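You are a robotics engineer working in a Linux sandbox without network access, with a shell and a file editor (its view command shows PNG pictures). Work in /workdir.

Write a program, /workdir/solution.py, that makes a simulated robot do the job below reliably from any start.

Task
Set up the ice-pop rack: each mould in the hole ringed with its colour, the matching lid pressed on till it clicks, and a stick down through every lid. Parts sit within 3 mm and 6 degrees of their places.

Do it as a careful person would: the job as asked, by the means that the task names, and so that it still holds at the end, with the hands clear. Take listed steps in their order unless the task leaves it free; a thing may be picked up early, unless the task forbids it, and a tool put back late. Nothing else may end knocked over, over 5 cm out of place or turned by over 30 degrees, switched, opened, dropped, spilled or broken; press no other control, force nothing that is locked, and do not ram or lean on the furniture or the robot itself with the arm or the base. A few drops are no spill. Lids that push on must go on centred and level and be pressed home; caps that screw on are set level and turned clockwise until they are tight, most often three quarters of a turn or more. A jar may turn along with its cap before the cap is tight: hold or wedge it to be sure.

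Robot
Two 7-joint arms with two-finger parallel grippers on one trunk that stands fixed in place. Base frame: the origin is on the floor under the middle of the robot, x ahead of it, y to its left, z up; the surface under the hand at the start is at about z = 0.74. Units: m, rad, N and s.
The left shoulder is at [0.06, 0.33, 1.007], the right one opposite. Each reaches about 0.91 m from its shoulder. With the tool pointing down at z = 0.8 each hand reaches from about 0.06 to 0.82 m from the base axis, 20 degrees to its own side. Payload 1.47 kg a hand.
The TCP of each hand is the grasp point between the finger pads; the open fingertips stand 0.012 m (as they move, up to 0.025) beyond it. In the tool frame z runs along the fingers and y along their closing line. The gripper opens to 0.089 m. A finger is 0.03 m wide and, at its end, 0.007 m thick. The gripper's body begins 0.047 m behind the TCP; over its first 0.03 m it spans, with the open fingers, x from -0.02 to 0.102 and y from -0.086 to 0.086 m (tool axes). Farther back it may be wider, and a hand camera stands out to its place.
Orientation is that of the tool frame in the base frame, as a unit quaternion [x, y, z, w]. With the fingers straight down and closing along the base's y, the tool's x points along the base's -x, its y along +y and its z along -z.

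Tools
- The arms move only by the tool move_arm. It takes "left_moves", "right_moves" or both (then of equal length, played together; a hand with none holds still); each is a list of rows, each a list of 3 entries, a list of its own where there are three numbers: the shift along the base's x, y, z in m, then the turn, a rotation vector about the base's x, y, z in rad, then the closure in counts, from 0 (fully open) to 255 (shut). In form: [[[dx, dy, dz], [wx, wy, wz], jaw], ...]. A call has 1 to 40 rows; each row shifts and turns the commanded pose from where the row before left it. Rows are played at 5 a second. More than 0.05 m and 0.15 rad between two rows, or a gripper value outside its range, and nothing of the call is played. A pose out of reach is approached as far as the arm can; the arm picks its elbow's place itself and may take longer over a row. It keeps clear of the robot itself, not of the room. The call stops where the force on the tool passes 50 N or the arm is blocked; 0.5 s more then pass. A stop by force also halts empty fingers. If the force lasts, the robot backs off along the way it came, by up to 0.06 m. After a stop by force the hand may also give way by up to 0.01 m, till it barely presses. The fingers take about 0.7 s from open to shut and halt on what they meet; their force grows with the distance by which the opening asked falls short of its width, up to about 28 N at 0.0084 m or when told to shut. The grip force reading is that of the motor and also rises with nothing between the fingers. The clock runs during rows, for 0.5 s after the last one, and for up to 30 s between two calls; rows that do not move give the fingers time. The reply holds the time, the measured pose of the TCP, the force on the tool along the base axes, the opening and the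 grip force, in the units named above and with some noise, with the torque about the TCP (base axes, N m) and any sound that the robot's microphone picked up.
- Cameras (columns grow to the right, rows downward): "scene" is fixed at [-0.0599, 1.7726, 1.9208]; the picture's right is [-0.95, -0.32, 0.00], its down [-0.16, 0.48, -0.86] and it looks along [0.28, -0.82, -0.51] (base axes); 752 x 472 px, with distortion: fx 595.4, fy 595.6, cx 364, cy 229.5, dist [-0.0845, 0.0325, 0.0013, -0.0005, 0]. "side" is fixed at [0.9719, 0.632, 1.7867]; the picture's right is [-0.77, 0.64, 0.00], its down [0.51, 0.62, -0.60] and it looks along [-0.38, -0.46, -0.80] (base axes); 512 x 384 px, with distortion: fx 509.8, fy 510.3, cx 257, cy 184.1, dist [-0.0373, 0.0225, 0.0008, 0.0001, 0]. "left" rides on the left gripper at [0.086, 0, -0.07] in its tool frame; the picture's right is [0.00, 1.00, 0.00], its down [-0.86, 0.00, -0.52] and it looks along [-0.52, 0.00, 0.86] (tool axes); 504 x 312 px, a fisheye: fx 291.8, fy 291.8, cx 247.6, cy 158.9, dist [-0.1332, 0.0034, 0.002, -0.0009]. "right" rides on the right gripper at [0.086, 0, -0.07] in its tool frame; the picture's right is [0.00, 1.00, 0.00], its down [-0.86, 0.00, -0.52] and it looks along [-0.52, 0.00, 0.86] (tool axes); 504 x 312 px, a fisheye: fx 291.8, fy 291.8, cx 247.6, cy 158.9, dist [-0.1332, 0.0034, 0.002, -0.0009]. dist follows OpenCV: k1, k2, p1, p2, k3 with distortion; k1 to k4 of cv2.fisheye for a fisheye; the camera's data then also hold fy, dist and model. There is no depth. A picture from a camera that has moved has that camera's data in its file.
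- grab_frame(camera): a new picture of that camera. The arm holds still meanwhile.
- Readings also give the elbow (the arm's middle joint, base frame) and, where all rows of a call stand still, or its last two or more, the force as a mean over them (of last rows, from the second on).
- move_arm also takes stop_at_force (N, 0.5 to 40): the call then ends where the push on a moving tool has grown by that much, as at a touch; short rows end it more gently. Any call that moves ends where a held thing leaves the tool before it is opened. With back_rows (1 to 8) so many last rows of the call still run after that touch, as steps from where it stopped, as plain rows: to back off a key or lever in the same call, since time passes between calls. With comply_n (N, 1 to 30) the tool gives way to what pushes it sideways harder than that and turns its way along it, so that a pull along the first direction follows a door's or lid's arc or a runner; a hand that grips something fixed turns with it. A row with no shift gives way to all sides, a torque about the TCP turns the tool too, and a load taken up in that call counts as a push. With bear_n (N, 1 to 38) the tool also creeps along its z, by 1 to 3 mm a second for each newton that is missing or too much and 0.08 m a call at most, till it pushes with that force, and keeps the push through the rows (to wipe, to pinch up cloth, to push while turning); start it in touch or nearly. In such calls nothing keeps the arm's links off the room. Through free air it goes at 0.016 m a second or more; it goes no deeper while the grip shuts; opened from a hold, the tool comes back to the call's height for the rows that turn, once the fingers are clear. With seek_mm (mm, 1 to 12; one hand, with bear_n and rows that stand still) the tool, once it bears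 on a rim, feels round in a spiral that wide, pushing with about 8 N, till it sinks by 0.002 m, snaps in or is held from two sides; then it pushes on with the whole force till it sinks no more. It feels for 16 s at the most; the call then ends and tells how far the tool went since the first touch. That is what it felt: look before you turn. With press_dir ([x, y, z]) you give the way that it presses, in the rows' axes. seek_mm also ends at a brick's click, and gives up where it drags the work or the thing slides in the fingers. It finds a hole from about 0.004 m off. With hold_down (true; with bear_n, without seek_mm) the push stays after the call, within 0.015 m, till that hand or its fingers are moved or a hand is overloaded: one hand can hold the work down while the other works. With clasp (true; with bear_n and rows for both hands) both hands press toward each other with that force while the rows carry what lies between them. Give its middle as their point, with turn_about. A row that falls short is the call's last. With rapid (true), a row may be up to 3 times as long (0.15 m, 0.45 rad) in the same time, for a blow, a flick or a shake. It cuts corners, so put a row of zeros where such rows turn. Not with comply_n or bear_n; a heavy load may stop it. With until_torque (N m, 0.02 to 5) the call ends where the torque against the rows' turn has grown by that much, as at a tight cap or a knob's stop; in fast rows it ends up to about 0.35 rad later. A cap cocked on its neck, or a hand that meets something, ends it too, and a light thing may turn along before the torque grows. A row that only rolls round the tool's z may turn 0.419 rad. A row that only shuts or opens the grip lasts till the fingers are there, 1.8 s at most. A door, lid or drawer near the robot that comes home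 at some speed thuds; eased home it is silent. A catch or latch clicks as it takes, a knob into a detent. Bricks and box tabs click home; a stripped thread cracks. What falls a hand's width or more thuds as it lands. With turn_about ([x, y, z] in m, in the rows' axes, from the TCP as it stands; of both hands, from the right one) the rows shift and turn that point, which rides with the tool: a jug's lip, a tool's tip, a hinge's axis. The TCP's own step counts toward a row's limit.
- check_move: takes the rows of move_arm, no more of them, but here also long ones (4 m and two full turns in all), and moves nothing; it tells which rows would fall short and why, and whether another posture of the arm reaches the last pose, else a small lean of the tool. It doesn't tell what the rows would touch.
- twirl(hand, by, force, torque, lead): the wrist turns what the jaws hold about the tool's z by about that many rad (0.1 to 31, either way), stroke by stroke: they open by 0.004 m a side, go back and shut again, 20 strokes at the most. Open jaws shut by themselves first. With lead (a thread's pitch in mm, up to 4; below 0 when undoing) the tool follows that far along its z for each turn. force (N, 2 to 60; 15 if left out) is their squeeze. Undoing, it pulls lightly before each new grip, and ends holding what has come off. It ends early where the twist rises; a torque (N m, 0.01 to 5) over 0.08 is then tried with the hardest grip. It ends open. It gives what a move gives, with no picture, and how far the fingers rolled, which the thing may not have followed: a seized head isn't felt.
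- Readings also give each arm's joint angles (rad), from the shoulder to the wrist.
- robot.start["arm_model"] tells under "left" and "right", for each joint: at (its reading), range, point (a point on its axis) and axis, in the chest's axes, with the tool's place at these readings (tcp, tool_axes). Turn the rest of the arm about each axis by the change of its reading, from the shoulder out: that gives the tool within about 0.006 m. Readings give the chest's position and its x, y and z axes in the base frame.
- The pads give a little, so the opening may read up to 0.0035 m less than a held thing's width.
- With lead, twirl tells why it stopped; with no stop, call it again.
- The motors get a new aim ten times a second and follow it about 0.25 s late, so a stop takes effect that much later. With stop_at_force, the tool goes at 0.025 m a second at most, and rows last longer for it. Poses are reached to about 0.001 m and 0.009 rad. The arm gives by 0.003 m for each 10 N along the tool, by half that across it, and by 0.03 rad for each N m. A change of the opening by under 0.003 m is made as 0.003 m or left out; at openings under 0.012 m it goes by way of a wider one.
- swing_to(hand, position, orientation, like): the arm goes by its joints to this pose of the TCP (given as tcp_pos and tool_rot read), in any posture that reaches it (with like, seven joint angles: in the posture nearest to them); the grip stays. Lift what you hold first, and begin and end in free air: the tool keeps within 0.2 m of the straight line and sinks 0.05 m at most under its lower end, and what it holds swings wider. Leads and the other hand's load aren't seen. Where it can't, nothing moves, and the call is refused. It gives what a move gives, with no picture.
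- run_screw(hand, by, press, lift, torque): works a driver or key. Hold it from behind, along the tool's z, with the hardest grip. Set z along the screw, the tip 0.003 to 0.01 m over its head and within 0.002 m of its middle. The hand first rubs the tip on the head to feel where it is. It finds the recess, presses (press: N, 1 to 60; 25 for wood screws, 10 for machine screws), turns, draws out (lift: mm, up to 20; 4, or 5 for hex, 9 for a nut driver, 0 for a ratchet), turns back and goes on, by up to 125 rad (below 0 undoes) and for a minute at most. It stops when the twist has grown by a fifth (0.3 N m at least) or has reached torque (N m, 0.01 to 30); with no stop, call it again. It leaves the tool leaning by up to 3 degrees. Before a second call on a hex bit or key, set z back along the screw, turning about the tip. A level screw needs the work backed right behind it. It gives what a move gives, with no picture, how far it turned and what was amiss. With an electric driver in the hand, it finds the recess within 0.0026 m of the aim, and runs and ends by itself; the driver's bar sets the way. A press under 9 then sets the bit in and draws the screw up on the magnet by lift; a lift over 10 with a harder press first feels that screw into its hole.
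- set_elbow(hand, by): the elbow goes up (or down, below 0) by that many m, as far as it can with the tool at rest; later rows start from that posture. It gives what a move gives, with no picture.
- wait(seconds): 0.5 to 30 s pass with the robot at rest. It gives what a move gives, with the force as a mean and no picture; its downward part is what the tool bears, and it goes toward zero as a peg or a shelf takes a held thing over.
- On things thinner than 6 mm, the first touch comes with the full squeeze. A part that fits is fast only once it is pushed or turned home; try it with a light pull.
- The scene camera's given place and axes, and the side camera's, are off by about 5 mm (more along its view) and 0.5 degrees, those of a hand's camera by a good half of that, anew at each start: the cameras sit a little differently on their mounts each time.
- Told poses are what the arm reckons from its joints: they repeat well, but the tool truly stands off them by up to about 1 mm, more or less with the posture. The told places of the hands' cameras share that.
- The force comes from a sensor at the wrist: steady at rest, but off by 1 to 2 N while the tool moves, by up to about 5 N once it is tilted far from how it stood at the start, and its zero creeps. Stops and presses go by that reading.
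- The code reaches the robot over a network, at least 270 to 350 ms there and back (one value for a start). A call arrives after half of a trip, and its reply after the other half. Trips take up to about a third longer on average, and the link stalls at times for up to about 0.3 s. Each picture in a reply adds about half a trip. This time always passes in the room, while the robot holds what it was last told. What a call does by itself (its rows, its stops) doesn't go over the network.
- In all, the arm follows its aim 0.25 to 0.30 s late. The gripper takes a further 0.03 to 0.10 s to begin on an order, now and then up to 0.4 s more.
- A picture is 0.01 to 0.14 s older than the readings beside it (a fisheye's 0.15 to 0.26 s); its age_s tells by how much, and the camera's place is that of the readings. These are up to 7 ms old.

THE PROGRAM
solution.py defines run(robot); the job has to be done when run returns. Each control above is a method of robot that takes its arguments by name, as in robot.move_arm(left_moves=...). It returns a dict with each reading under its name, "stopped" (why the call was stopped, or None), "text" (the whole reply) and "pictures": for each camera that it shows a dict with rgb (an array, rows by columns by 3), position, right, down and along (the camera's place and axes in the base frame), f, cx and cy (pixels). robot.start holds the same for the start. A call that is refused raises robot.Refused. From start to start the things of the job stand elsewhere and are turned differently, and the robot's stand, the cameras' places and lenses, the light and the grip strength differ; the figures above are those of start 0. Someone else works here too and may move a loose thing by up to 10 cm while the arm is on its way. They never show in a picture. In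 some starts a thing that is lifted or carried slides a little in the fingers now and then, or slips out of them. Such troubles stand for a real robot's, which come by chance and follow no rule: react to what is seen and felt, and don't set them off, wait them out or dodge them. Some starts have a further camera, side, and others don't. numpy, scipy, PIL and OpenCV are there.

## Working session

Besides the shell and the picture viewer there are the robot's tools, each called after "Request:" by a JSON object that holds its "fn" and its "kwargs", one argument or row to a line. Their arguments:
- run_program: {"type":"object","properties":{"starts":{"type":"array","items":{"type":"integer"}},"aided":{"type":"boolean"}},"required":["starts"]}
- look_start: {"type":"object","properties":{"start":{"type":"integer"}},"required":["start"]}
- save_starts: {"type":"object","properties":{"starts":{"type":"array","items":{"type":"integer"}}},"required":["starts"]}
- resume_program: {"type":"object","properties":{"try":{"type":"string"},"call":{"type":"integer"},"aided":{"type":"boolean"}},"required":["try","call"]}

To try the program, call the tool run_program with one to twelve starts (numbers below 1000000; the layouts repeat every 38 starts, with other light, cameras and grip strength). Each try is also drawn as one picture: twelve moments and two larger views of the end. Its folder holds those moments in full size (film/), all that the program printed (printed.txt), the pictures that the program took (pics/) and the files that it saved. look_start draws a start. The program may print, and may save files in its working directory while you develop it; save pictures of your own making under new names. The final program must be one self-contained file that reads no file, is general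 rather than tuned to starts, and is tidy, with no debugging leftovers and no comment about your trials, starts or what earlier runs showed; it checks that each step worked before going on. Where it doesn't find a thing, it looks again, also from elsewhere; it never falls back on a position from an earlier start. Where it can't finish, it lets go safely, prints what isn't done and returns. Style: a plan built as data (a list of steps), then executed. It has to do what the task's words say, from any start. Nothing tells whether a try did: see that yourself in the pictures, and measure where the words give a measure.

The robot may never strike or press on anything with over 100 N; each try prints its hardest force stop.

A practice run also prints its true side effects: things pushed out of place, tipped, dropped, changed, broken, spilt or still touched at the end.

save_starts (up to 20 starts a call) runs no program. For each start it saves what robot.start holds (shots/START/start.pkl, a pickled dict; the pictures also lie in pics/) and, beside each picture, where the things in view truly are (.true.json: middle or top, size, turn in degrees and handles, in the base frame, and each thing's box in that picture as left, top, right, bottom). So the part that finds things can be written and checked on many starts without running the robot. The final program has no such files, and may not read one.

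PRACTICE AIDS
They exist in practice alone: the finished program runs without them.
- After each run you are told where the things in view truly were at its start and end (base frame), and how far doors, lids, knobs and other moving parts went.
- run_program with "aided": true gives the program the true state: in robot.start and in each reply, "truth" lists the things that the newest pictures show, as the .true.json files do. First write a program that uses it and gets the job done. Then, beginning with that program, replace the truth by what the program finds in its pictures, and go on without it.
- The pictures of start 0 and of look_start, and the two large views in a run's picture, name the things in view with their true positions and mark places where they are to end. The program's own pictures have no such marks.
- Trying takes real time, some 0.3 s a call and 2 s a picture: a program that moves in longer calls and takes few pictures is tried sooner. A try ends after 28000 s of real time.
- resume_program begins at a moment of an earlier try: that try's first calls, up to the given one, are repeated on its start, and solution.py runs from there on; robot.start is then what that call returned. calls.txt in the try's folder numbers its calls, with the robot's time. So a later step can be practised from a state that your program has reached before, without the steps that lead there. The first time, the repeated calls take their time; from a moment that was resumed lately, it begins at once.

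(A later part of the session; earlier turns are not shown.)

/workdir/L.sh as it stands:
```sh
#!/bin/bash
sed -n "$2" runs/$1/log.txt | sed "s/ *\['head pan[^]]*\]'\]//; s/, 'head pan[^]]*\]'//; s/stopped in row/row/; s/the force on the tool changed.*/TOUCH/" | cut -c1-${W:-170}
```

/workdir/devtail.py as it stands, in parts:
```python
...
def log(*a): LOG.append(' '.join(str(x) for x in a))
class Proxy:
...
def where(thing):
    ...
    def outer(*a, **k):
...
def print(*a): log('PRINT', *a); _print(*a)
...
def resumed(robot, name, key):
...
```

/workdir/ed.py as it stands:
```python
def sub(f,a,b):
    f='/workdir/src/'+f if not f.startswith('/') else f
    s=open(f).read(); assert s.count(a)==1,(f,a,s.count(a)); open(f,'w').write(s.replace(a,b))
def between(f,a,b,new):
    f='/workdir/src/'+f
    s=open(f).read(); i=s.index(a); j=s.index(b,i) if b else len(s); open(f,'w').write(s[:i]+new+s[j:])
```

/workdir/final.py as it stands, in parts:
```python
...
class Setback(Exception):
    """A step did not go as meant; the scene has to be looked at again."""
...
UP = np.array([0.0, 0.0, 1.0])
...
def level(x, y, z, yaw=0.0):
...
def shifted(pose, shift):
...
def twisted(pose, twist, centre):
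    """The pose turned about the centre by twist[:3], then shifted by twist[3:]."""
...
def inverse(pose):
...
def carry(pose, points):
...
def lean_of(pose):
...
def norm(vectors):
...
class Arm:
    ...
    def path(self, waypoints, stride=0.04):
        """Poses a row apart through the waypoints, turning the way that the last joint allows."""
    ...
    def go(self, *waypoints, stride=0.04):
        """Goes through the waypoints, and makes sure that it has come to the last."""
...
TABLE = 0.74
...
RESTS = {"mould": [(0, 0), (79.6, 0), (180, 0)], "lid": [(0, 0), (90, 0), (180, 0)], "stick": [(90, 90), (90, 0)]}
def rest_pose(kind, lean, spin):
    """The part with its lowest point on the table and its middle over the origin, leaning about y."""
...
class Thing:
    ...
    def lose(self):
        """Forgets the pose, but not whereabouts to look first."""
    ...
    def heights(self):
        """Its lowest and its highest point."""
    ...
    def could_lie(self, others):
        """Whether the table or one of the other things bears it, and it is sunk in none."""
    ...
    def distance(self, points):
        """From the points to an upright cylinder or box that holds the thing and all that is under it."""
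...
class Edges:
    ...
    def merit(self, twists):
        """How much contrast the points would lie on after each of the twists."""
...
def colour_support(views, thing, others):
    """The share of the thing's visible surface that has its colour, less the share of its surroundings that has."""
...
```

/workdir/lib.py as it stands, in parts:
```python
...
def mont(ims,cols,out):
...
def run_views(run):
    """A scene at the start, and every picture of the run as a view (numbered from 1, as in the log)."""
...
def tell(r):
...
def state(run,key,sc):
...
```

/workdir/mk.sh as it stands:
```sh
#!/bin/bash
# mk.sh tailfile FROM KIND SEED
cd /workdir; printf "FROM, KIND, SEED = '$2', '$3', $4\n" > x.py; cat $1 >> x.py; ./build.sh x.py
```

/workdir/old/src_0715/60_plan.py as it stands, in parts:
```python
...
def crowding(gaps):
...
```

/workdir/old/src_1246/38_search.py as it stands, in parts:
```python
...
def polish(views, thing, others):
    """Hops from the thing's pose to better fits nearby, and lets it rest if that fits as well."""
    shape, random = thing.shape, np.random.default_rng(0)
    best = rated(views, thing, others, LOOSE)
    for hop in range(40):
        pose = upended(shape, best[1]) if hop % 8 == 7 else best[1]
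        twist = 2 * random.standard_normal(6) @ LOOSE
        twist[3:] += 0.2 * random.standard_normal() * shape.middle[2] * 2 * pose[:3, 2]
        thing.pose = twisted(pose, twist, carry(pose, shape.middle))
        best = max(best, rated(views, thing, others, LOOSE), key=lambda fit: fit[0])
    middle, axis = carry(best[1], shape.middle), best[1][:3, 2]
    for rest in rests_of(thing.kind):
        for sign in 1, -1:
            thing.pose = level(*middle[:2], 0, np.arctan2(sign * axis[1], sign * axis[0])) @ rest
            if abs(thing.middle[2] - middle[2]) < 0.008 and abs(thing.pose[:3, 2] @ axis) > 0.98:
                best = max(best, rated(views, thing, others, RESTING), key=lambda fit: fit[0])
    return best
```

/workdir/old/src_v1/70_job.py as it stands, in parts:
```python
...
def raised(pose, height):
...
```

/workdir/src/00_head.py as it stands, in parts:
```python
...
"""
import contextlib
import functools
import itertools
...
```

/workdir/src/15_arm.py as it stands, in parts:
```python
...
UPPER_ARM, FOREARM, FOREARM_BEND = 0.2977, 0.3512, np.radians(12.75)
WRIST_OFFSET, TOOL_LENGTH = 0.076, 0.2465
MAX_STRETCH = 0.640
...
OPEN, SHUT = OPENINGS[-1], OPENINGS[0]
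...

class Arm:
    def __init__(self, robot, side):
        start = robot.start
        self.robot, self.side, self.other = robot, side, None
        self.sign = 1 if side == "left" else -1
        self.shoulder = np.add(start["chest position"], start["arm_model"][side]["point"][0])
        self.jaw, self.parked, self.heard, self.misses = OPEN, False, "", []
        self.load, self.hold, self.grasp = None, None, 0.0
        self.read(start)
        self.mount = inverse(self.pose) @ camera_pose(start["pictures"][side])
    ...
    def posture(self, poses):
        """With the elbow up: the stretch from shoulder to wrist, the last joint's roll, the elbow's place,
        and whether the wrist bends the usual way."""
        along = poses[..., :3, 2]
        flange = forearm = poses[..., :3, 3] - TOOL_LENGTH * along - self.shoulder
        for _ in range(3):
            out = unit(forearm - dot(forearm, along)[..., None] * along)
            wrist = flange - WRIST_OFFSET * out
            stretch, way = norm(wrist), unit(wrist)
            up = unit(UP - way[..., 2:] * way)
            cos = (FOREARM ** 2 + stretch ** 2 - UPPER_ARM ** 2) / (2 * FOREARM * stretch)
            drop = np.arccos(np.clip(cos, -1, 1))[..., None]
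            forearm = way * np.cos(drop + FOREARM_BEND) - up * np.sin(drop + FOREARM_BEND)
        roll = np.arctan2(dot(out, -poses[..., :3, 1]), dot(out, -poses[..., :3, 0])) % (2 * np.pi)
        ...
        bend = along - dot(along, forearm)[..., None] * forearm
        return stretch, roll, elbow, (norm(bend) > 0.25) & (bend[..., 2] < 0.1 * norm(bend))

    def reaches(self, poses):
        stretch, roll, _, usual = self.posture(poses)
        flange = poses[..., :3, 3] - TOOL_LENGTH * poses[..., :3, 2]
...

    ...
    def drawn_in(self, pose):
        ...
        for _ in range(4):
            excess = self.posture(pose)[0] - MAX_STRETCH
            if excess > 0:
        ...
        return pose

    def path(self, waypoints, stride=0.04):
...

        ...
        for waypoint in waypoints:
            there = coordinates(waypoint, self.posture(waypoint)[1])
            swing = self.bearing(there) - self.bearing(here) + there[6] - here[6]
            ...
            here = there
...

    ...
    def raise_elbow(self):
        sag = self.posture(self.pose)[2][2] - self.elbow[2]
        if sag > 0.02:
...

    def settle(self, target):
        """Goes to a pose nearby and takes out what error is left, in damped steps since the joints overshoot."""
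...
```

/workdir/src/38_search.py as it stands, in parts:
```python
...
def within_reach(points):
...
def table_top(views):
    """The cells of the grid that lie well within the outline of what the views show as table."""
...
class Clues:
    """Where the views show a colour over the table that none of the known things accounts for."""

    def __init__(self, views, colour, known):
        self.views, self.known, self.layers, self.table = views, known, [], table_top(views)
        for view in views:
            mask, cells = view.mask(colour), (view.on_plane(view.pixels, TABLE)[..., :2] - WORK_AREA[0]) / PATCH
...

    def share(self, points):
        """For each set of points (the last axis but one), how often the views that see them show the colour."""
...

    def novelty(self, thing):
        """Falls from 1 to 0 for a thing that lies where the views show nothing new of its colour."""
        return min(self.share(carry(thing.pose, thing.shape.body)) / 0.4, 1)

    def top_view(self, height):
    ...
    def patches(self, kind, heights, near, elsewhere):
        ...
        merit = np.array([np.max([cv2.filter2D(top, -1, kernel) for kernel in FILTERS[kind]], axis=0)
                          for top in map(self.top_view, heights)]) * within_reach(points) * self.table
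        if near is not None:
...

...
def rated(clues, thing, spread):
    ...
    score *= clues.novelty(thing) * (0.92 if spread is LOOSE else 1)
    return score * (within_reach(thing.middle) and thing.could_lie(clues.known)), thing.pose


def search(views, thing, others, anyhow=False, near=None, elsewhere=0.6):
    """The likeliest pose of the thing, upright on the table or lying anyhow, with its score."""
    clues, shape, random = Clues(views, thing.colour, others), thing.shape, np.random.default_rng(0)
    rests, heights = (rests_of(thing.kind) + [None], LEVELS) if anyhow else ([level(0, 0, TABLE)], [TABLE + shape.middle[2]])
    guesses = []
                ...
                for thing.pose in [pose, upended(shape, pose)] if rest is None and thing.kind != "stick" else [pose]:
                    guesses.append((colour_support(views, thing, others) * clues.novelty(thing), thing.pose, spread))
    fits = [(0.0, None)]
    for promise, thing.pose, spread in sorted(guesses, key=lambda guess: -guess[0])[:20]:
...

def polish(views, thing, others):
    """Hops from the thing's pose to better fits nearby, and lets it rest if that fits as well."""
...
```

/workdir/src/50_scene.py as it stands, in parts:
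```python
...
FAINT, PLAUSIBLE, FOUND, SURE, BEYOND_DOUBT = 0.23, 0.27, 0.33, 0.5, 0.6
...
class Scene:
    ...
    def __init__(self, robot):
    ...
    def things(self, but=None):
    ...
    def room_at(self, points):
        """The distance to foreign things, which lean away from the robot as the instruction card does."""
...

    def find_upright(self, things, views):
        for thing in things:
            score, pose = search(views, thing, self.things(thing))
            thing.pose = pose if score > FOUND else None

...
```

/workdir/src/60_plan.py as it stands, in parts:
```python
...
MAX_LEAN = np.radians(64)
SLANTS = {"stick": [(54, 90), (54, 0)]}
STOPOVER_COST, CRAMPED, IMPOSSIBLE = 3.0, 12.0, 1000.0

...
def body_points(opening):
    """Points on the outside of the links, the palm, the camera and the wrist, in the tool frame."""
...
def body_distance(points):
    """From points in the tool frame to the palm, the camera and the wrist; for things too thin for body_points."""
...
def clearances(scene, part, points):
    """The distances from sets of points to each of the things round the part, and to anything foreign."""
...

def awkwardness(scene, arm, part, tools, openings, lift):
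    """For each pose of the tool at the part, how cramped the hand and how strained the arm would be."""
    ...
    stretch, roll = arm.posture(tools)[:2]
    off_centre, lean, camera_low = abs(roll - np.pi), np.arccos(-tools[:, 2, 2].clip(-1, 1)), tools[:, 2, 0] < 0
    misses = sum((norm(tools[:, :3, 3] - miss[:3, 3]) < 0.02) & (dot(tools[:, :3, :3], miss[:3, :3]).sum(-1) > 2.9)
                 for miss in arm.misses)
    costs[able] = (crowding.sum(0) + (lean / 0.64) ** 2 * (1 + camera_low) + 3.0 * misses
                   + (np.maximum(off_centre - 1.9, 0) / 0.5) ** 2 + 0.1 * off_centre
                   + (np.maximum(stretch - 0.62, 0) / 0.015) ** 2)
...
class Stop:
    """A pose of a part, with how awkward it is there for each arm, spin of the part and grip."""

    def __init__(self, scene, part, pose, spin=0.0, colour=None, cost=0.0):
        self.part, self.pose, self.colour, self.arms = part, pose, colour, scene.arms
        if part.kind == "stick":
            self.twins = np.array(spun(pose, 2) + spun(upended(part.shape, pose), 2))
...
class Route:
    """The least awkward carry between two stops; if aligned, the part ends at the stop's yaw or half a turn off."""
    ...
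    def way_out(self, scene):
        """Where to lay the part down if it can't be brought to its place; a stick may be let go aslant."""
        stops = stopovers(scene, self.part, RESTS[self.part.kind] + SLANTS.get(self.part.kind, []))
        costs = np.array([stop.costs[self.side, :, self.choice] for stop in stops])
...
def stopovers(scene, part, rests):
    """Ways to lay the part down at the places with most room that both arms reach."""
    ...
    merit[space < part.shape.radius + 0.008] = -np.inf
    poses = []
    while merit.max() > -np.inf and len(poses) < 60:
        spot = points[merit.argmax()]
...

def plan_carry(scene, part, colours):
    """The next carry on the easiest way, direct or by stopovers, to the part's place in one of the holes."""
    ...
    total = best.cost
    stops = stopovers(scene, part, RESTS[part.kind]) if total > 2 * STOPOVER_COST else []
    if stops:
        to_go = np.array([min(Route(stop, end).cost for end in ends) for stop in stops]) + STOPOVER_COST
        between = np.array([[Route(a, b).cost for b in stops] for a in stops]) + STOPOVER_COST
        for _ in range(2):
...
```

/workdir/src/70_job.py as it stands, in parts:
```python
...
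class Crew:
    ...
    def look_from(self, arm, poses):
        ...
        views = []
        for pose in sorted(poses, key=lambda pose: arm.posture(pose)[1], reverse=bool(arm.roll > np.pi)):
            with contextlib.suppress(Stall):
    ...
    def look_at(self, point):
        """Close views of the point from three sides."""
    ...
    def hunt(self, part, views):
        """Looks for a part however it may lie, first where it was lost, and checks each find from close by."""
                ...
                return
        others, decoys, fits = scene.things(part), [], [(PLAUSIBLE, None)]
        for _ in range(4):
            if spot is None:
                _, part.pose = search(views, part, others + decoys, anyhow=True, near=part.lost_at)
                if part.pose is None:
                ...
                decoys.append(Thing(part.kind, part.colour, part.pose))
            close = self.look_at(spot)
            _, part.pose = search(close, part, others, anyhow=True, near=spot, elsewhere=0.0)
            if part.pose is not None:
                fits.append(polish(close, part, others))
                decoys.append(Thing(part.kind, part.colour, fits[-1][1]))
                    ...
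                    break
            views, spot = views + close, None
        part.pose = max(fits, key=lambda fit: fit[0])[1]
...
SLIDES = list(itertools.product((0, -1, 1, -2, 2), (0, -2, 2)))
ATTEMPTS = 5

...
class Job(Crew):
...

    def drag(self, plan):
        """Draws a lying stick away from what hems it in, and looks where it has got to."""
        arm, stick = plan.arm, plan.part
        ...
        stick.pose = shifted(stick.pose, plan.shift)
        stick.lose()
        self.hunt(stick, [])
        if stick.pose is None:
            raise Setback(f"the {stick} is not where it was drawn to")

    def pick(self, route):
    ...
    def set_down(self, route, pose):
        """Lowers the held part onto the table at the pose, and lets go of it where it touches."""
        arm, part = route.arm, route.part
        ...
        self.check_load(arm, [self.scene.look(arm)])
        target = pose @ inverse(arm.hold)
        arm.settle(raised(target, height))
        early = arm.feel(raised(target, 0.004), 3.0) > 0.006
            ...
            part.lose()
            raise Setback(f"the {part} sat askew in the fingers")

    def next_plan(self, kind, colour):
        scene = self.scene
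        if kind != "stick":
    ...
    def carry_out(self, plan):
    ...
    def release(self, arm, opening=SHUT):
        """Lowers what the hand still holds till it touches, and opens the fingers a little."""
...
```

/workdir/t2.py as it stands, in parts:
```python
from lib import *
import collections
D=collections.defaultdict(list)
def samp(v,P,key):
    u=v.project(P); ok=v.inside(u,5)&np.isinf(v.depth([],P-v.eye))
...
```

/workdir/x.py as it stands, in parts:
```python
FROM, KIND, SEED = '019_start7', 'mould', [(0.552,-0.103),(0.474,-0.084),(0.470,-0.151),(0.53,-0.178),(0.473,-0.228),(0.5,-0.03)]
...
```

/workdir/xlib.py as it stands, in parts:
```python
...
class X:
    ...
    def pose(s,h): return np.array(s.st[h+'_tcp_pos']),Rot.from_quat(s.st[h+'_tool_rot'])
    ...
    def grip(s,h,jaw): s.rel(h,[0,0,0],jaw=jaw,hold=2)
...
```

```bash
cd /workdir && cat > e.py <<'EOF'
from ed import *
sub('00_head.py','import contextlib\n','import collections\nimport contextlib\n')
sub('15_arm.py','''class Arm:
''','''Posture = collections.namedtuple("Posture", "stretch roll elbow wrist usual")


class Arm:
''')
sub('15_arm.py','''        """With the elbow up: the stretch from shoulder to wrist, the last joint's roll, the elbow's place,
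        and whether the wrist bends the usual way."""''','''        """With the elbow up: the stretch from shoulder to wrist, the last joint's roll, the places of elbow and wrist,
        and whether the wrist bends the usual way."""''')
sub('15_arm.py','''        return stretch, roll, elbow, (norm(bend) > 0.25) & (bend[..., 2] < 0.1 * norm(bend))
''','''        usual = (norm(bend) > 0.25) & (bend[..., 2] < 0.1 * norm(bend))
        return Posture(stretch, roll, elbow, self.shoulder + wrist, usual)
''')
sub('15_arm.py','stretch, roll, _, usual = self.posture(poses)','stretch, roll, _, _, usual = self.posture(poses)')
sub('15_arm.py','self.posture(pose)[0]','self.posture(pose).stretch')
sub('15_arm.py','self.posture(waypoint)[1]','self.posture(waypoint).roll')
sub('15_arm.py','self.posture(self.pose)[2][2]','self.posture(self.pose).elbow[2]')
sub('70_job.py','arm.posture(pose)[1]','arm.posture(pose).roll')
sub('15_arm.py','WRIST_OFFSET, TOOL_LENGTH = 0.076, 0.2465','WRIST_OFFSET, WRIST_RADIUS, TOOL_LENGTH = 0.076, 0.06, 0.2465')
between('60_plan.py','def awkwardness(','    off_centre, lean','''def crowding(scene, arm, part, tools, fingers, bodies):
    """For each pose of the tool, a price for how near the hand and the wrist come to the table and to things on it."""
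    points = np.einsum("nij,npj->npi", tools[:, :3, :3], np.hstack([fingers, bodies])) + tools[:, None, :3, 3]
    gaps = [*clearances(scene, part, points), points[:, fingers.shape[1]:, 2].min(1) - TABLE]
    posture = arm.posture(tools)
    forearm = np.linspace(posture.wrist, (posture.wrist + posture.elbow) / 2, 5, axis=1)
    for other in scene.things(part):
        if other.heights[1] > posture.wrist[:, 2].min() - 2 * WRIST_RADIUS:
            gaps.append(other.distance(forearm).min(1) - WRIST_RADIUS)
        if other.kind == "stick" and other.heights[1] > TABLE + 0.03:
            spine = carry(other.pose, np.outer(np.linspace(0, 0.114, 5), UP))
            gaps.append(body_distance((spine - tools[:, None, :3, 3]) @ tools[:, :3, :3]).min(1) - 0.004)
    gaps = np.array(gaps)
    return np.sum((np.maximum(0.012 - gaps, 0) / 0.005) ** 2 + 10 * np.maximum(0.001 - gaps, 0) / 0.001, axis=0)


def awkwardness(scene, arm, part, tools, openings, lift):
    """For each pose of the tool at the part, how cramped the hand and how strained the arm would be."""
    fingers, bodies = (np.array([points(opening) for opening in openings]) for points in (finger_points, body_points))
    lowest = np.einsum("sgj,gpj->sgp", tools[..., 2, :3], fingers).min(-1) + tools[..., 2, 3]
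    able = (tools[..., 2, 2] < -np.cos(MAX_LEAN)) & (abs(tools[..., 2, 1]) < 0.2) & (lowest > TABLE - 0.001)
    able[able] = arm.reaches(tools[able]) & arm.reaches(raised(tools[able], lift))
    costs = np.full(able.shape, IMPOSSIBLE)
    if not able.any():
        return costs
    tools, grips = tools[able], np.nonzero(able)[1]
    stretch, roll = arm.posture(tools)[:2]
''')
sub('60_plan.py','''    costs[able] = (crowding.sum(0) + (lean / 0.64) ** 2 * (1 + camera_low) + 3.0 * misses
''','''    costs[able] = (crowding(scene, arm, part, tools, fingers[grips], bodies[grips])
                   + (lean / 0.64) ** 2 * (1 + camera_low) + 3.0 * misses
''')
sub('70_job.py','''        target = pose @ inverse(arm.hold)
        arm.settle(raised(target, height))''','''        tilt = ON_EDGE_TILT * np.cross(UP, pose[:3, 2]) * (part.kind == "lid")
        target = twisted(pose, np.r_[tilt, 0, 0, 0], carry(pose, part.shape.middle)) @ inverse(arm.hold)
        arm.settle(raised(target, height))''')
sub('70_job.py','''ATTEMPTS = 5''','''ON_EDGE_TILT = 0.04  # toward a lid's top, since from the other side it would rock over
ATTEMPTS = 7''')
EOF
python e.py; cat > x_edge.py <<'EOF'
MAX_SETBACKS = 99
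def _run(robot):
    global ON_EDGE_TILT
    job = resumed(robot, FROM, ('lid', 'white')); sc = job.scene
    for arm in sc.arms: arm.parked = False; arm.jaw = OPEN
    lid = sc.lids['white']; lid.pose = level(0.564, 0.1863, 0) @ rest_pose('lid', 180, 0)
    out = []
    for tilt in SEED:
        ON_EDGE_TILT = tilt
        try:
            lid.lose(); job.hunt(lid, [])
            spin = lambda: np.arctan2(lid.pose[2, 1], lid.pose[2, 0]) if abs(lid.pose[2, 2]) < 0.99 else 0.0
            lean = np.degrees(lean_of(lid.pose)); out.append(round(lean)); job.fresh = True
            if lean < 150:
                r = min((Route(Stop(sc, lid, lid.pose, spin()), s) for s in stopovers(sc, lid, [(180, 0)])), key=lambda r: r.cost)
                job.carry_out(r); lid.pose = r.goal
            r = min((Route(Stop(sc, lid, lid.pose, spin()), s) for s in stopovers(sc, lid, [(90, 0)])), key=lambda r: r.cost)
            job.carry_out(r); out.append(f'set{tilt}')
        except Setback as e:
            out.append(str(e))
            for arm in sc.arms: job.release(arm)
    lid.lose(); job.hunt(lid, []); out.append(round(np.degrees(lean_of(lid.pose))))
    print(out)
EOF
./mk.sh x_edge.py 031_start116 lid "[0.04]*8"; python t35.py >/dev/null; cat > t35.py <<'EOF'
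from lib import *
run='031_start116'
sc,first,views=run_views(run); state(run,('mould','red'),sc)
m=sc.moulds['red']; m.pose=level(0.8789,-0.5161,0,np.radians(-57.2))@rest_pose('mould',79.6,0)
for k,z in (34,0.771),(44,0.767):
    v=views[k]; t=shifted(v.tool,(0,0,z-v.tool[2,3])); print(awkwardness(sc,sc.arms[1],m,t[None,None],[0.058],0.05))
t=time.time(); print(tell(plan_carry(sc,m,['red'])),time.time()-t)
EOF
python t35.py
```

```text
1981 final.py
[[7.25]]
[[3.18]]
r-46>-46@80:7 2.53752064704895
```

```bash
cd /workdir && sed -i 's/= 0.076, 0.06, 0.2465/= 0.076, 0.07, 0.2465/' src/15_arm.py && python t35.py && ./mk.sh x_edge.py 031_start116 lid "[0.04]*8"
```

```text
[[112.11]]
[[3.73]]
r-46>-46@80:7 2.5312387943267822
1981 final.py
```

Request:
{"fn": "resume_program", "kwargs": {
  "try": "031_start116",
  "call": 375
}}

```text
start 116: the program ran to its end; ended at 2434 s after 281 calls; force stops 0; side effects: none; picture: runs/032_start116/film.png
truly, at the start (base frame, m): ice-pop rack middle [0.435, -0.07, 0.77], turned -106.0 degrees; red ice-pop mould middle [0.73, -0.314, 0.777], turned 34.0 degrees; lolly stick middle [0.672, 0.273, 0.807], turned -90.0 degrees; yellow ice-pop mould middle [0.647, 0.121, 0.777], turned 118.0 degrees; lolly stick middle [0.672, 0.239, 0.807], turned -90.0 degrees; green ice-pop mould middle [0.624, -0.29, 0.777], turned -113.0 degrees; lolly stick middle [0.672, 0.205, 0.807], turned -90.0 degrees; purple ice-pop mould middle [0.578, 0.243, 0.777], turned -38.0 degrees; lolly stick middle [0.672, -0.263, 0.807], turned -90.0 degrees; white ice-pop mould middle [0.403, -0.281, 0.777], turned 48.0 degrees; lolly stick middle [0.672, -0.297, 0.807], turned -90.0 degrees; orange ice-pop mould middle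 [0.584, 0.364, 0.777], turned 98.0 degrees; lolly stick middle [0.672, -0.331, 0.807], turned -90.0 degrees; red slotted lid middle [0.353, 0.181, 0.749], turned 30.0 degrees; yellow slotted lid middle [0.404, -0.483, 0.749], turned 72.0 degrees; green slotted lid middle [0.706, -0.163, 0.749], turned -98.0 degrees
truly, at the end (base frame, m): ice-pop rack middle [0.435, -0.07, 0.77], turned -106.0 degrees; red ice-pop mould middle [0.501, -0.005, 0.787], turned 87.0 degrees; lolly stick middle [0.672, 0.273, 0.807], turned -90.0 degrees; yellow ice-pop mould middle [0.48, -0.083, 0.787], turned 57.0 degrees; lolly stick middle [0.672, 0.239, 0.807], turned -90.0 degrees; green ice-pop mould middle [0.458, -0.158, 0.787], turned -72.0 degrees; lolly stick middle [0.672, 0.205, 0.807], turned -90.0 degrees; purple ice-pop mould middle [0.424, 0.016, 0.787], turned -149.0 degrees; lolly stick middle [0.672, -0.263, 0.807], turned -90.0 degrees; white ice-pop mould middle [0.402, -0.061, 0.787], turned 63.0 degrees; lolly stick middle [0.672, -0.297, 0.807], turned -90.0 degrees; orange ice-pop mould middle [0.381, -0.138, 0.787], turned 44.0 degrees; lolly stick middle [0.672, -0.331, 0.807], turned -90.0 degrees; red slotted lid middle [0.501, -0.005, 0.825], turned 72.0 degrees; yellow slotted lid middle [0.48, -0.083, 0.825], turned 76.0 degrees; green slotted lid middle [0.458, -0.158, 0.825], turned -105.0 degrees
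[180, 'set0.04', 87, 'the left hand met something on its way down', 119, 'the left hand met something on its way down', 90, 'the fingers met something on their way to the white lid', 90, 'the white lid lies otherwise than it seemed', 90, 'the left hand met something on its way down', 76, 'stopped in row 35 (left hand): the arm was blocked (hand on something outside); the commanded pose is now the measured one', 90, 'the left hand met something on its way down', 83]
```

```bash
cd /workdir; grep -n -E "search|polish|HUNT|!!|PICK|SETDOWN|refine|load" runs/032_start116/log.txt | cut -c1-150 | head -48; W=170 ./L.sh 032_start116 '38,50p'
```

```text
2:HUNT white lid
10:    search white lid 0.82 [563.7 186.4 750.3] yaw 99.9 lean 179.7 
11:    polish white lid 0.82 [563.7 186.4 750.1] yaw -79.9 lean 179.9 
12:PICK white lid [563.7 186.4 750.1] yaw -79.9 lean 179.9 by left lean +36>-54 w 0.0535 cost 6.0 to table @90
16:    refine white lid 0.78 (e 0.85) [562.9 186.1 750.4] yaw -79.7 lean 179.9 moved [-0.8 -0.2  0.3] 
19:    refine white lid 0.73 (e 0.83) [563.4 185.5 750.7] yaw -77.7 lean 179.9 moved [ 0.5 -0.7  0.3] 
23:SETDOWN white lid
27:    load white lid slid 3.0 [ 440.8 -310.8  814.3] yaw -88.1 lean 90.6 
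33:HUNT white lid
42:    search white lid 0.00 nowhere 
43:    search white lid 0.41 [ 822.  -197.3  766.2] yaw 15.8 lean 89.8 
51:    search white lid 0.20 [ 818.6 -178.3  765.5] yaw -113.5 lean 90.1 
52:    polish white lid 0.21 [ 818.6 -174.4  770.8] yaw 97.0 lean 91.0 
53:    search white lid 0.27 [ 822.6 -108.9  767.1] yaw 54.1 lean 89.8 
60:    search white lid 0.30 [827.  -94.3 766.7] yaw -116.6 lean 90.0 
61:    polish white lid 0.30 [822.4 -96.8 763.8] yaw 69.1 lean 87.3 
62:    search white lid 0.20 [823.5  51.8 766.1] yaw 77.8 lean 90.0 
69:    search white lid 0.14 [841.2  56.2 765.3] yaw -5.4 lean 90.1 
70:    polish white lid 0.20 [835.6  77.1 764.9] yaw 152.4 lean 63.9 
71:PICK white lid [822.4 -96.8 763.8] yaw 69.1 lean 87.3 by left lean -93>+0 w 0.0535 cost 1003.1 to table @180
79:!! SETBACK the left hand met something on its way down
82:HUNT white lid
90:    search white lid 0.28 [816.9 -98.7 765.8] yaw -97.3 lean 90.1 
91:    polish white lid 0.29 [815.7 -92.7 759.9] yaw -92.2 lean 119.4 
92:    search white lid 0.28 [835.3 -88.3 766.8] yaw -143.5 lean 90.0 
99:    search white lid 0.25 [823.5 -93.1 762.9] yaw -103.0 lean 124.1 
100:    polish white lid 0.28 [824.4 -84.6 759.9] yaw -67.2 lean 124.2 
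101:    search white lid 0.13 [848.1   9.3 749.1] yaw -176.2 lean 0.3 
108:    search white lid 0.17 [822.7 -24.3 764.4] yaw 92.3 lean 90.0 
109:    polish white lid 0.25 [809.  -22.3 774.2] yaw 41.7 lean 110.5 
110:    search white lid 0.15 [907.5 -60.4 766.4] yaw -150.1 lean 89.6 
117:    search white lid 0.24 [827.  -95.  766.4] yaw -106.1 lean 90.0 
118:    polish white lid 0.28 [837.  -93.9 773.2] yaw -83.3 lean 115.0 
119:PICK white lid [815.7 -92.7 759.9] yaw -92.2 lean 119.4 by left lean -61>-0 w 0.0535 cost 1003.1 to table @180
125:!! SETBACK the left hand met something on its way down
128:HUNT white lid
136:    search white lid 0.31 [ 822.6 -102.9  764.8] yaw 58.9 lean 90.0 
137:    polish white lid 0.34 [824.2 -96.5 766.7] yaw -127.8 lean 90.0 
138:    search white lid 0.13 [842.8  -0.9 750.3] yaw 10.9 lean 0.6 
145:    search white lid 0.17 [817.8 -20.7 764.2] yaw 86.3 lean 90.3 
146:    polish white lid 0.21 [819.6  -2.6 759.1] yaw 56.4 lean 124.4 
147:    search white lid 0.18 [840.8 -54.9 748.7] yaw -174.8 lean 179.7 
154:    search white lid 0.29 [ 820.2 -100.1  765.7] yaw 102.8 lean 90.0 
155:    polish white lid 0.29 [814.4 -94.6 764.1] yaw 90.9 lean 103.7 
156:    search white lid 0.15 [908.3 -37.6 764.2] yaw -33.8 lean 89.6 
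163:    search white lid 0.17 [828.3 -21.7 767.4] yaw 13.9 lean 89.8 
164:    polish white lid 0.16 [839.2 -22.6 762.8] yaw -154.9 lean 121.4 
165:PICK white lid [824.2 -96.5 766.7] yaw -127.8 lean 90.0 by left lean -54>+36 w 0.0535 cost 268.0 to table @180
  #29 t1044.2 move r n21  p[ 480.8 -307.3  925.7] F[-0.5, -0.1, -0.4] w88.8 q7 -2 el1.30   
  #30 look right pic8
  #31 t1050.0 move r n22  p[ 428.2 -349.1  925.3] F[0.3, -0.4, -0.4] w88.8 q7 98 el1.30   
  #32 look right pic9
    search white lid 0.00 nowhere 
    search white lid 0.41 [ 822.  -197.3  766.2] yaw 15.8 lean 89.8 
  #33 t1063.3 move r n14  p[ 735.7 -245.8  925.7] F[-0.3, -0.2, -0.4] w88.8 q7 114 el1.16   
  #34 look right pic10
  #35 t1068.9 move r n21  p[ 722.9 -214.   925.7] F[0.3, -0.8, -0.4] w88.8 q7 12 el1.16   
  #36 look right pic11
  #37 t1074.7 move r n22  p[ 725.1 -180.   925.6] F[0.3, -0.1, -0.4] w88.8 q7 -91 el1.13   
  #38 t1076.3 set_ r n0 {'by': 0.03822671123639342} p[ 724.8 -180.2  925.8] F[-0.3, 0.1, -0.4] w88.8 q7 -100 el1.15   
  #39 look right pic12
```

```bash
cd /workdir; W=150 ./L.sh 032_start116 '23,37p'; python - <<'EOF'
from lib import *
f=sorted(glob.glob('runs/032_start116/pics/*.png'),key=lambda f:int(os.path.basename(f).split('_')[0]))
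n=sum(' look ' in l for l in open('runs/032_start116/log.txt')); f=f[-n:]
mont([np.array(Image.open(f[k-1]).convert('RGB')) for k in (6,7,8,9,10,14)],3,'v/a.png')
EOF
```

```text
SETDOWN white lid
  #17 t1014.2 move l n22  p[ 416.7 -309.   924.7] F[0.5, 0.3, -0.4] w53.2 q7 103 el1.17   
  #18 t1016.3 move l n6  p[ 416.1 -309.9  820.9] F[0.6, 0.3, -0.6] w53.2 q7 111 el1.13   
  #19 look left pic6
    load white lid slid 3.0 [ 440.8 -310.8  814.3] yaw -88.1 lean 90.6 
  #20 t1018.5 move l n3  p[ 415.8 -309.3  824. ] F[0.8, 0.0, -1.0] w53.2 q7 110 el1.13   
  #21 t1021.5 move l n11 {'stop_at_force': 3.0} p[ 416.  -308.8  777.6] F[0.7, 0.6, -0.8] w53.2 q7 113 el1.10   
  #22 t1023.3 move l n5 {'stop_at_force': 2.5} p[ 416.2 -310.   774.4] F[0.5, 0.0, 0.2] w53.2 q7 113 el1.10 STOP row 5 (left hand): TOUCH
  #23 t1025.0 move l n3  p[ 416.2 -310.   774.4] F[0.2, 0.0, -0.3] w67.2 q7 113 el1.10   
  #24 t1026.9 move l n5  p[ 415.8 -310.   849.6] F[1.1, 0.3, -0.2] w67.2 q7 108 el1.14   
HUNT white lid
  #25 t1033.3 move l n28  p[ 380.4  519.7 1050.4] F[0.5, 0.6, -0.3] w67.2 q7 114 el1.26   
  #26 t1035.0 set_ l n0 {'by': 0.04444958089849726} p[ 380.9  518.9 1049.6] F[0.8, 0.4, 0.1] w67.2 q7 99 el1.29   
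  #27 t1038.7 move r n14  p[ 424.6 -272.4  924.2] F[-0.3, -0.4, -0.4] w88.8 q7 -106 el1.30   
  #28 look right pic7
```

View /workdir/v/a.png

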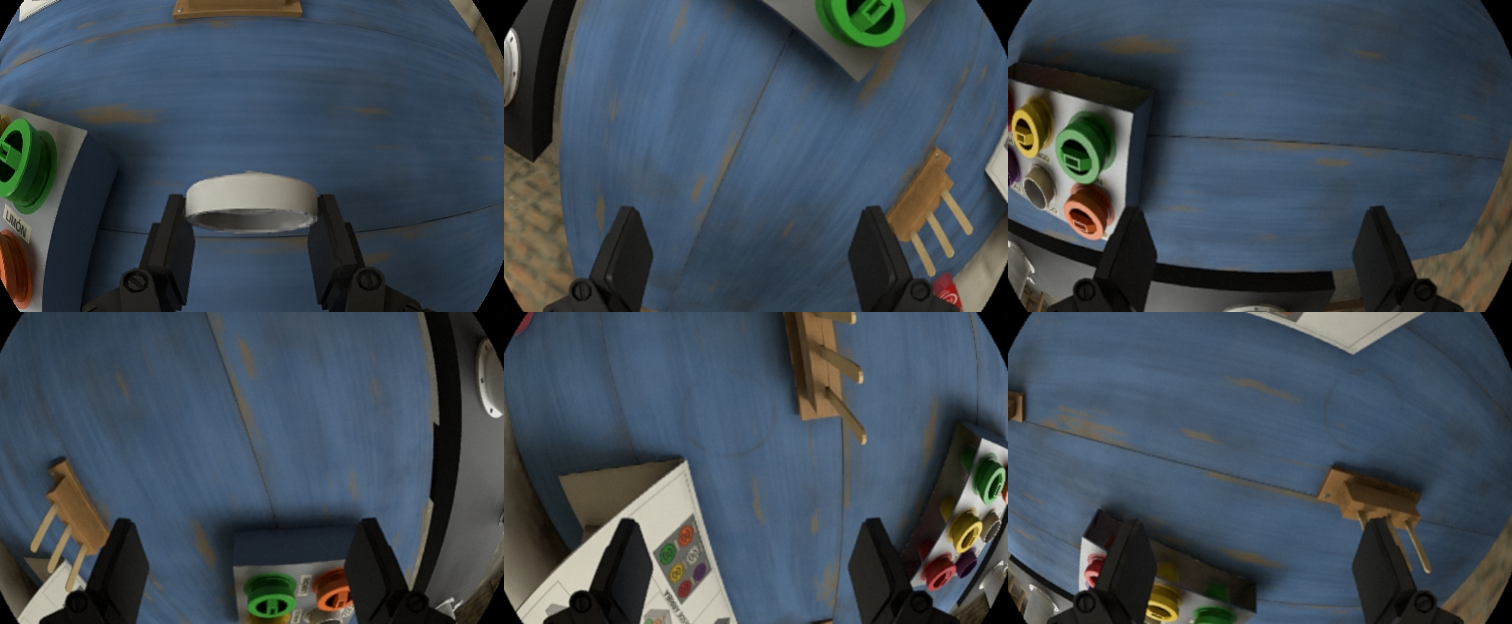

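```bash
cd /workdir && grep -n "HEARD" runs/032_start116/log.txt | cut -c1-200 | head -5; ls runs/032_start116/film; python - <<'EOF'
from lib import *
f=sorted(glob.glob('runs/032_start116/film/*'))
ims=[np.array(Image.open(g).convert('RGB')) for g in f if g.endswith(('png','jpg'))]
print([i.shape for i in ims])
f2=sorted(glob.glob('runs/032_start116/pics/*.png'),key=lambda f:int(os.path.basename(f).split('_')[0]))
mont([ims[-3][:,:,:],ims[-1]],2,'v/a.png')
EOF
```

```text
00_0s.png
01_46s.png
02_130s.png
03_190s.png
04_344s.png
05_542s.png
06_835s.png
07_1141s.png
08_1412s.png
09_1653s.png
10_2053s.png
11_2434s.png
[(400, 640, 3), (400, 640, 3), (400, 640, 3), (400, 640, 3), (400, 640, 3), (400, 640, 3), (400, 640, 3), (400, 640, 3), (400, 640, 3), (400, 640, 3), (400, 640, 3), (400, 640, 3)]
```

View /workdir/v/a.png

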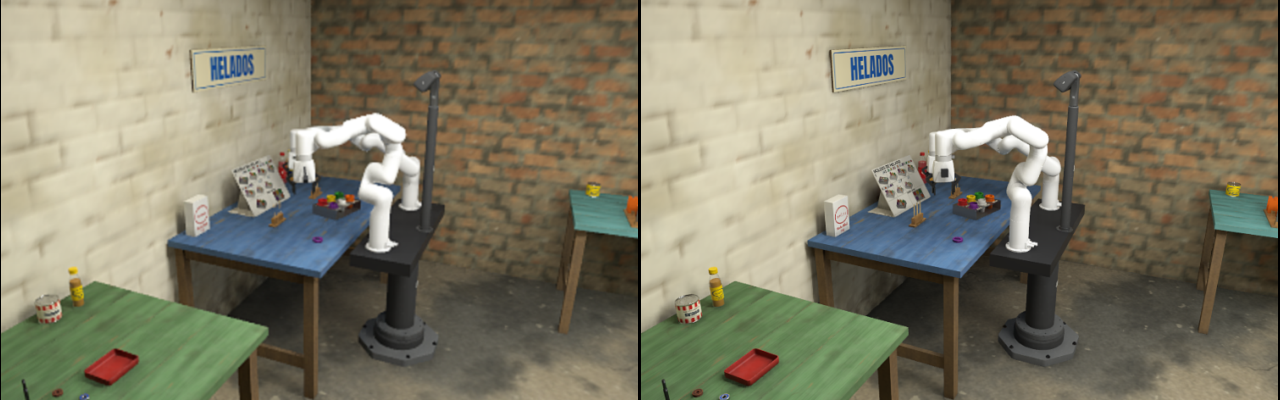

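```bash
cd /workdir && cat > e.py <<'EOF'
from ed import *
# clues built by the caller, with the room
sub('38_search.py','''    def __init__(self, views, colour, known):
        self.views, self.known, self.layers, self.table = views, known, [], table_top(views)
''','''    def __init__(self, views, colour, known, room_at=None):
        self.views, self.known, self.room_at, self.layers, self.table = views, known, room_at, [], table_top(views)
''')
sub('38_search.py','''    def novelty(self, thing):
        """Falls from 1 to 0 for a thing that lies where the views show nothing new of its colour."""
        return min(self.share(carry(thing.pose, thing.shape.body)) / 0.4, 1)
''','''    def trust(self, points):
        """Nothing for points out of reach, and little for those inside foreign things, which may bear pictures."""
        return within_reach(points) * np.where(self.room_at(points) > -0.003, 1.0, 0.55)

    def novelty(self, thing):
        """Falls from 1 to 0 for a thing that lies where the views show nothing new of its colour."""
        return min(self.share(carry(thing.pose, thing.shape.body)) / 0.4, 1) * self.trust(thing.middle)
''')
sub('38_search.py','* within_reach(points) * self.table','* self.trust(points) * self.table')
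sub('38_search.py','return score * (within_reach(thing.middle) and thing.could_lie(clues.known)), thing.pose','return score * thing.could_lie(clues.known), thing.pose')
sub('38_search.py','def search(views, thing, others, anyhow','def search(clues, thing, anyhow')
sub('38_search.py','''    clues, shape, random = Clues(views, thing.colour, others), thing.shape, np.random.default_rng(0)
    rests,''','''    shape, random = thing.shape, np.random.default_rng(0)
    rests,''')
sub('38_search.py','''                    guesses.append((colour_support(views, thing, others) * clues.novelty(thing), thing.pose, spread))
''','''                    promise = colour_support(clues.views, thing, clues.known) * clues.novelty(thing)
                    guesses.append((promise, thing.pose, spread))
''')
sub('38_search.py','def polish(views, thing, others):','def polish(clues, thing):')
sub('38_search.py','''    clues, shape, random = Clues(views, thing.colour, others), thing.shape, np.random.default_rng(0)
    best''','''    shape, random = thing.shape, np.random.default_rng(0)
    best''')
sub('50_scene.py','''    def find_upright(self, things, views):
        for thing in things:
            score, pose = search(views, thing, self.things(thing))
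''','''    def clues(self, views, thing, decoys=()):
        return Clues(views, thing.colour, [*self.things(thing), *decoys], self.room_at)

    def find_upright(self, things, views):
        for thing in things:
            score, pose = search(self.clues(views, thing), thing)
''')
sub('70_job.py','''        others, decoys, fits = scene.things(part), [], [(PLAUSIBLE, None)]''','''        decoys, fits = [], [(PLAUSIBLE, None)]''')
sub('70_job.py','search(views, part, others + decoys, anyhow=True','search(scene.clues(views, part, decoys), part, anyhow=True')
sub('70_job.py','''            close = self.look_at(spot)
            _, part.pose = search(close, part, others, anyhow=True, near=spot, elsewhere=0.0)
''','''            close = scene.clues(self.look_at(spot), part)
            _, part.pose = search(close, part, anyhow=True, near=spot, elsewhere=0.0)
''')
sub('70_job.py','polish(close, part, others)','polish(close, part)')
sub('70_job.py','views, spot = views + close, None','views, spot = views + close.views, None')
# tipping a lid
sub('70_job.py','''        tilt = ON_EDGE_TILT * np.cross(UP, pose[:3, 2]) * (part.kind == "lid")
        target = twisted(pose, np.r_[tilt, 0, 0, 0], carry(pose, part.shape.middle)) @ inverse(arm.hold)
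''','''        target = pose @ inverse(arm.hold)
''')
sub('70_job.py','''ON_EDGE_TILT = 0.04  # toward a lid's top, since from the other side it would rock over
''','')
sub('70_job.py','''        stick.lose()
        self.hunt(stick, [])
        if stick.pose is None:
            raise Setback(f"the {stick} is not where it was drawn to")
''','''        self.follow(stick)
''')
sub('70_job.py','''    def drag(self, plan):''','''    def follow(self, part):
        """Looks where a part has got to that was drawn along or tipped over."""
        part.lose()
        self.hunt(part, [])
        if part.pose is None:
            raise Setback(f"the {part} is not where it was left")

    def drag(self, plan):''')
sub('70_job.py','"""Draws a lying stick away from what hems it in, and looks where it has got to."""','"""Draws a lying stick away from what hems it in."""')
sub('70_job.py','''            raise Setback(f"the {part} sat askew in the fingers")
''','''            raise Setback(f"the {part} sat askew in the fingers")
        if part.heights[0] > TABLE + TIP_HEIGHT / 2:
            self.follow(part)
''')
sub('70_job.py','"""Lowers the held part onto the table at the pose, and lets go of it where it touches."""','"""Lowers the held part to the pose on or just over the table, and lets go of it there."""')
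sub('60_plan.py','''SLANTS = {"stick": [(54, 90), (54, 0)]}
''','''
# How a part may be laid down (lean and spin, as in RESTS). A lid on its edge would roll away, so it is turned over
# by letting it tip from a slant, so high that the hand's camera clears the table.
TIP_LEAN, TIP_HEIGHT = 64, 0.028
LAYINGS = {**RESTS, "lid": [(0, 0), (TIP_LEAN, 0), (180, 0)]}
SLANTS = {"stick": [(54, 90), (54, 0)]}
''')
sub('60_plan.py','RESTS[self.part.kind] + SLANTS','LAYINGS[self.part.kind] + SLANTS')
sub('60_plan.py','stopovers(scene, part, RESTS[part.kind])','stopovers(scene, part, LAYINGS[part.kind])')
sub('60_plan.py','''        self.part, self.pose, self.colour, self.arms = part, pose, colour, scene.arms
''','''        self.part, self.pose, self.colour, self.arms, self.sequel = part, pose, colour, scene.arms, self
''')
between('60_plan.py','    poses = []\n    while merit.max()','def plan_carry','''    stops = []
    while merit.max() > -np.inf and len(stops) < 60:
        spot = points[merit.argmax()]
        merit[norm(points - spot) < 0.09] = -np.inf
        upright = len(stops)
        for lean, spin in rests:
            for yaw in np.radians(np.arange(0, 360, 40)) if lean % 180 else [0.0]:
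                pose = level(*spot[:2], TIP_HEIGHT * (lean == TIP_LEAN), yaw) @ rest_pose(part.kind, lean, spin)
                stops.append(Stop(scene, part, pose, cost=lean_of(pose)))
                if lean == TIP_LEAN:
                    stops[-1].sequel = stops[upright]
    return stops


''')
sub('60_plan.py','min(Route(stop, end).cost for end in ends)','min(Route(stop.sequel, end).cost for end in ends)')
sub('60_plan.py','[[Route(a, b).cost for b in stops]','[[Route(a.sequel, b).cost for b in stops]')
sub('60_plan.py','"""A pose of a part, with how awkward it is there for each arm, spin of the part and grip."""','''"""A pose of a part, with how awkward it is there for each arm, spin of the part and grip.

    Its sequel is the stop at which the part comes to rest when it is let go.
    """''')
EOF
python e.py; ./build.sh; cat > t35.py <<'EOF'
from lib import *
run='031_start116'
sc,first,views=run_views(run); state(run,('lid','white'),sc)
m=sc.lids['white']
for xy in (0.564,0.186),(0.35,-0.4),(0.75,0.1),(0.3,0.2),(0.8,-0.45),(0.55,-0.1),(0.6,0.5):
    m.pose=level(*xy,0,0.3)@rest_pose('lid',180,0)
    t=time.time(); r=plan_carry(sc,m,['white']); g=r.goal@inverse(r.hold)
    print(xy,tell(r),'%.1f'%(time.time()-t),r.goal[:3,3]*1000,'body low %.1f'%(1000*(carry(g,body_points(0.068))[:,2].min()-TABLE)))
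m.pose=level(0.564,0.186,0,0.3)@rest_pose('lid',90,0); print(tell(plan_carry(sc,m,['white'])))
EOF
python t35.py
```

```text
2005 final.py
(0.564, 0.186) r-63>+53@64:20 2.9 [ 358.02 -282.92  791.82] body low 0.4
(0.35, -0.4) r+18>+18@180:4 2.9 [500. 240. 759.] body low 45.0
(0.75, 0.1) l-63>+53@64:20 2.9 [418.02 207.08 791.82] body low 0.4
(0.3, 0.2) r-63>+53@64:21 2.9 [ 358.02 -282.92  791.82] body low 0.4
(0.8, -0.45) r-63>+53@64:20 3.0 [ 358.02 -282.92  791.82] body low 0.4
(0.55, -0.1) l+9>+9@180:3 3.1 [500. 240. 759.] body low 55.3
(0.6, 0.5) l-63>+53@64:23 3.0 [418.02 207.08 791.82] body low 0.4
l+0>-26@64:2
```

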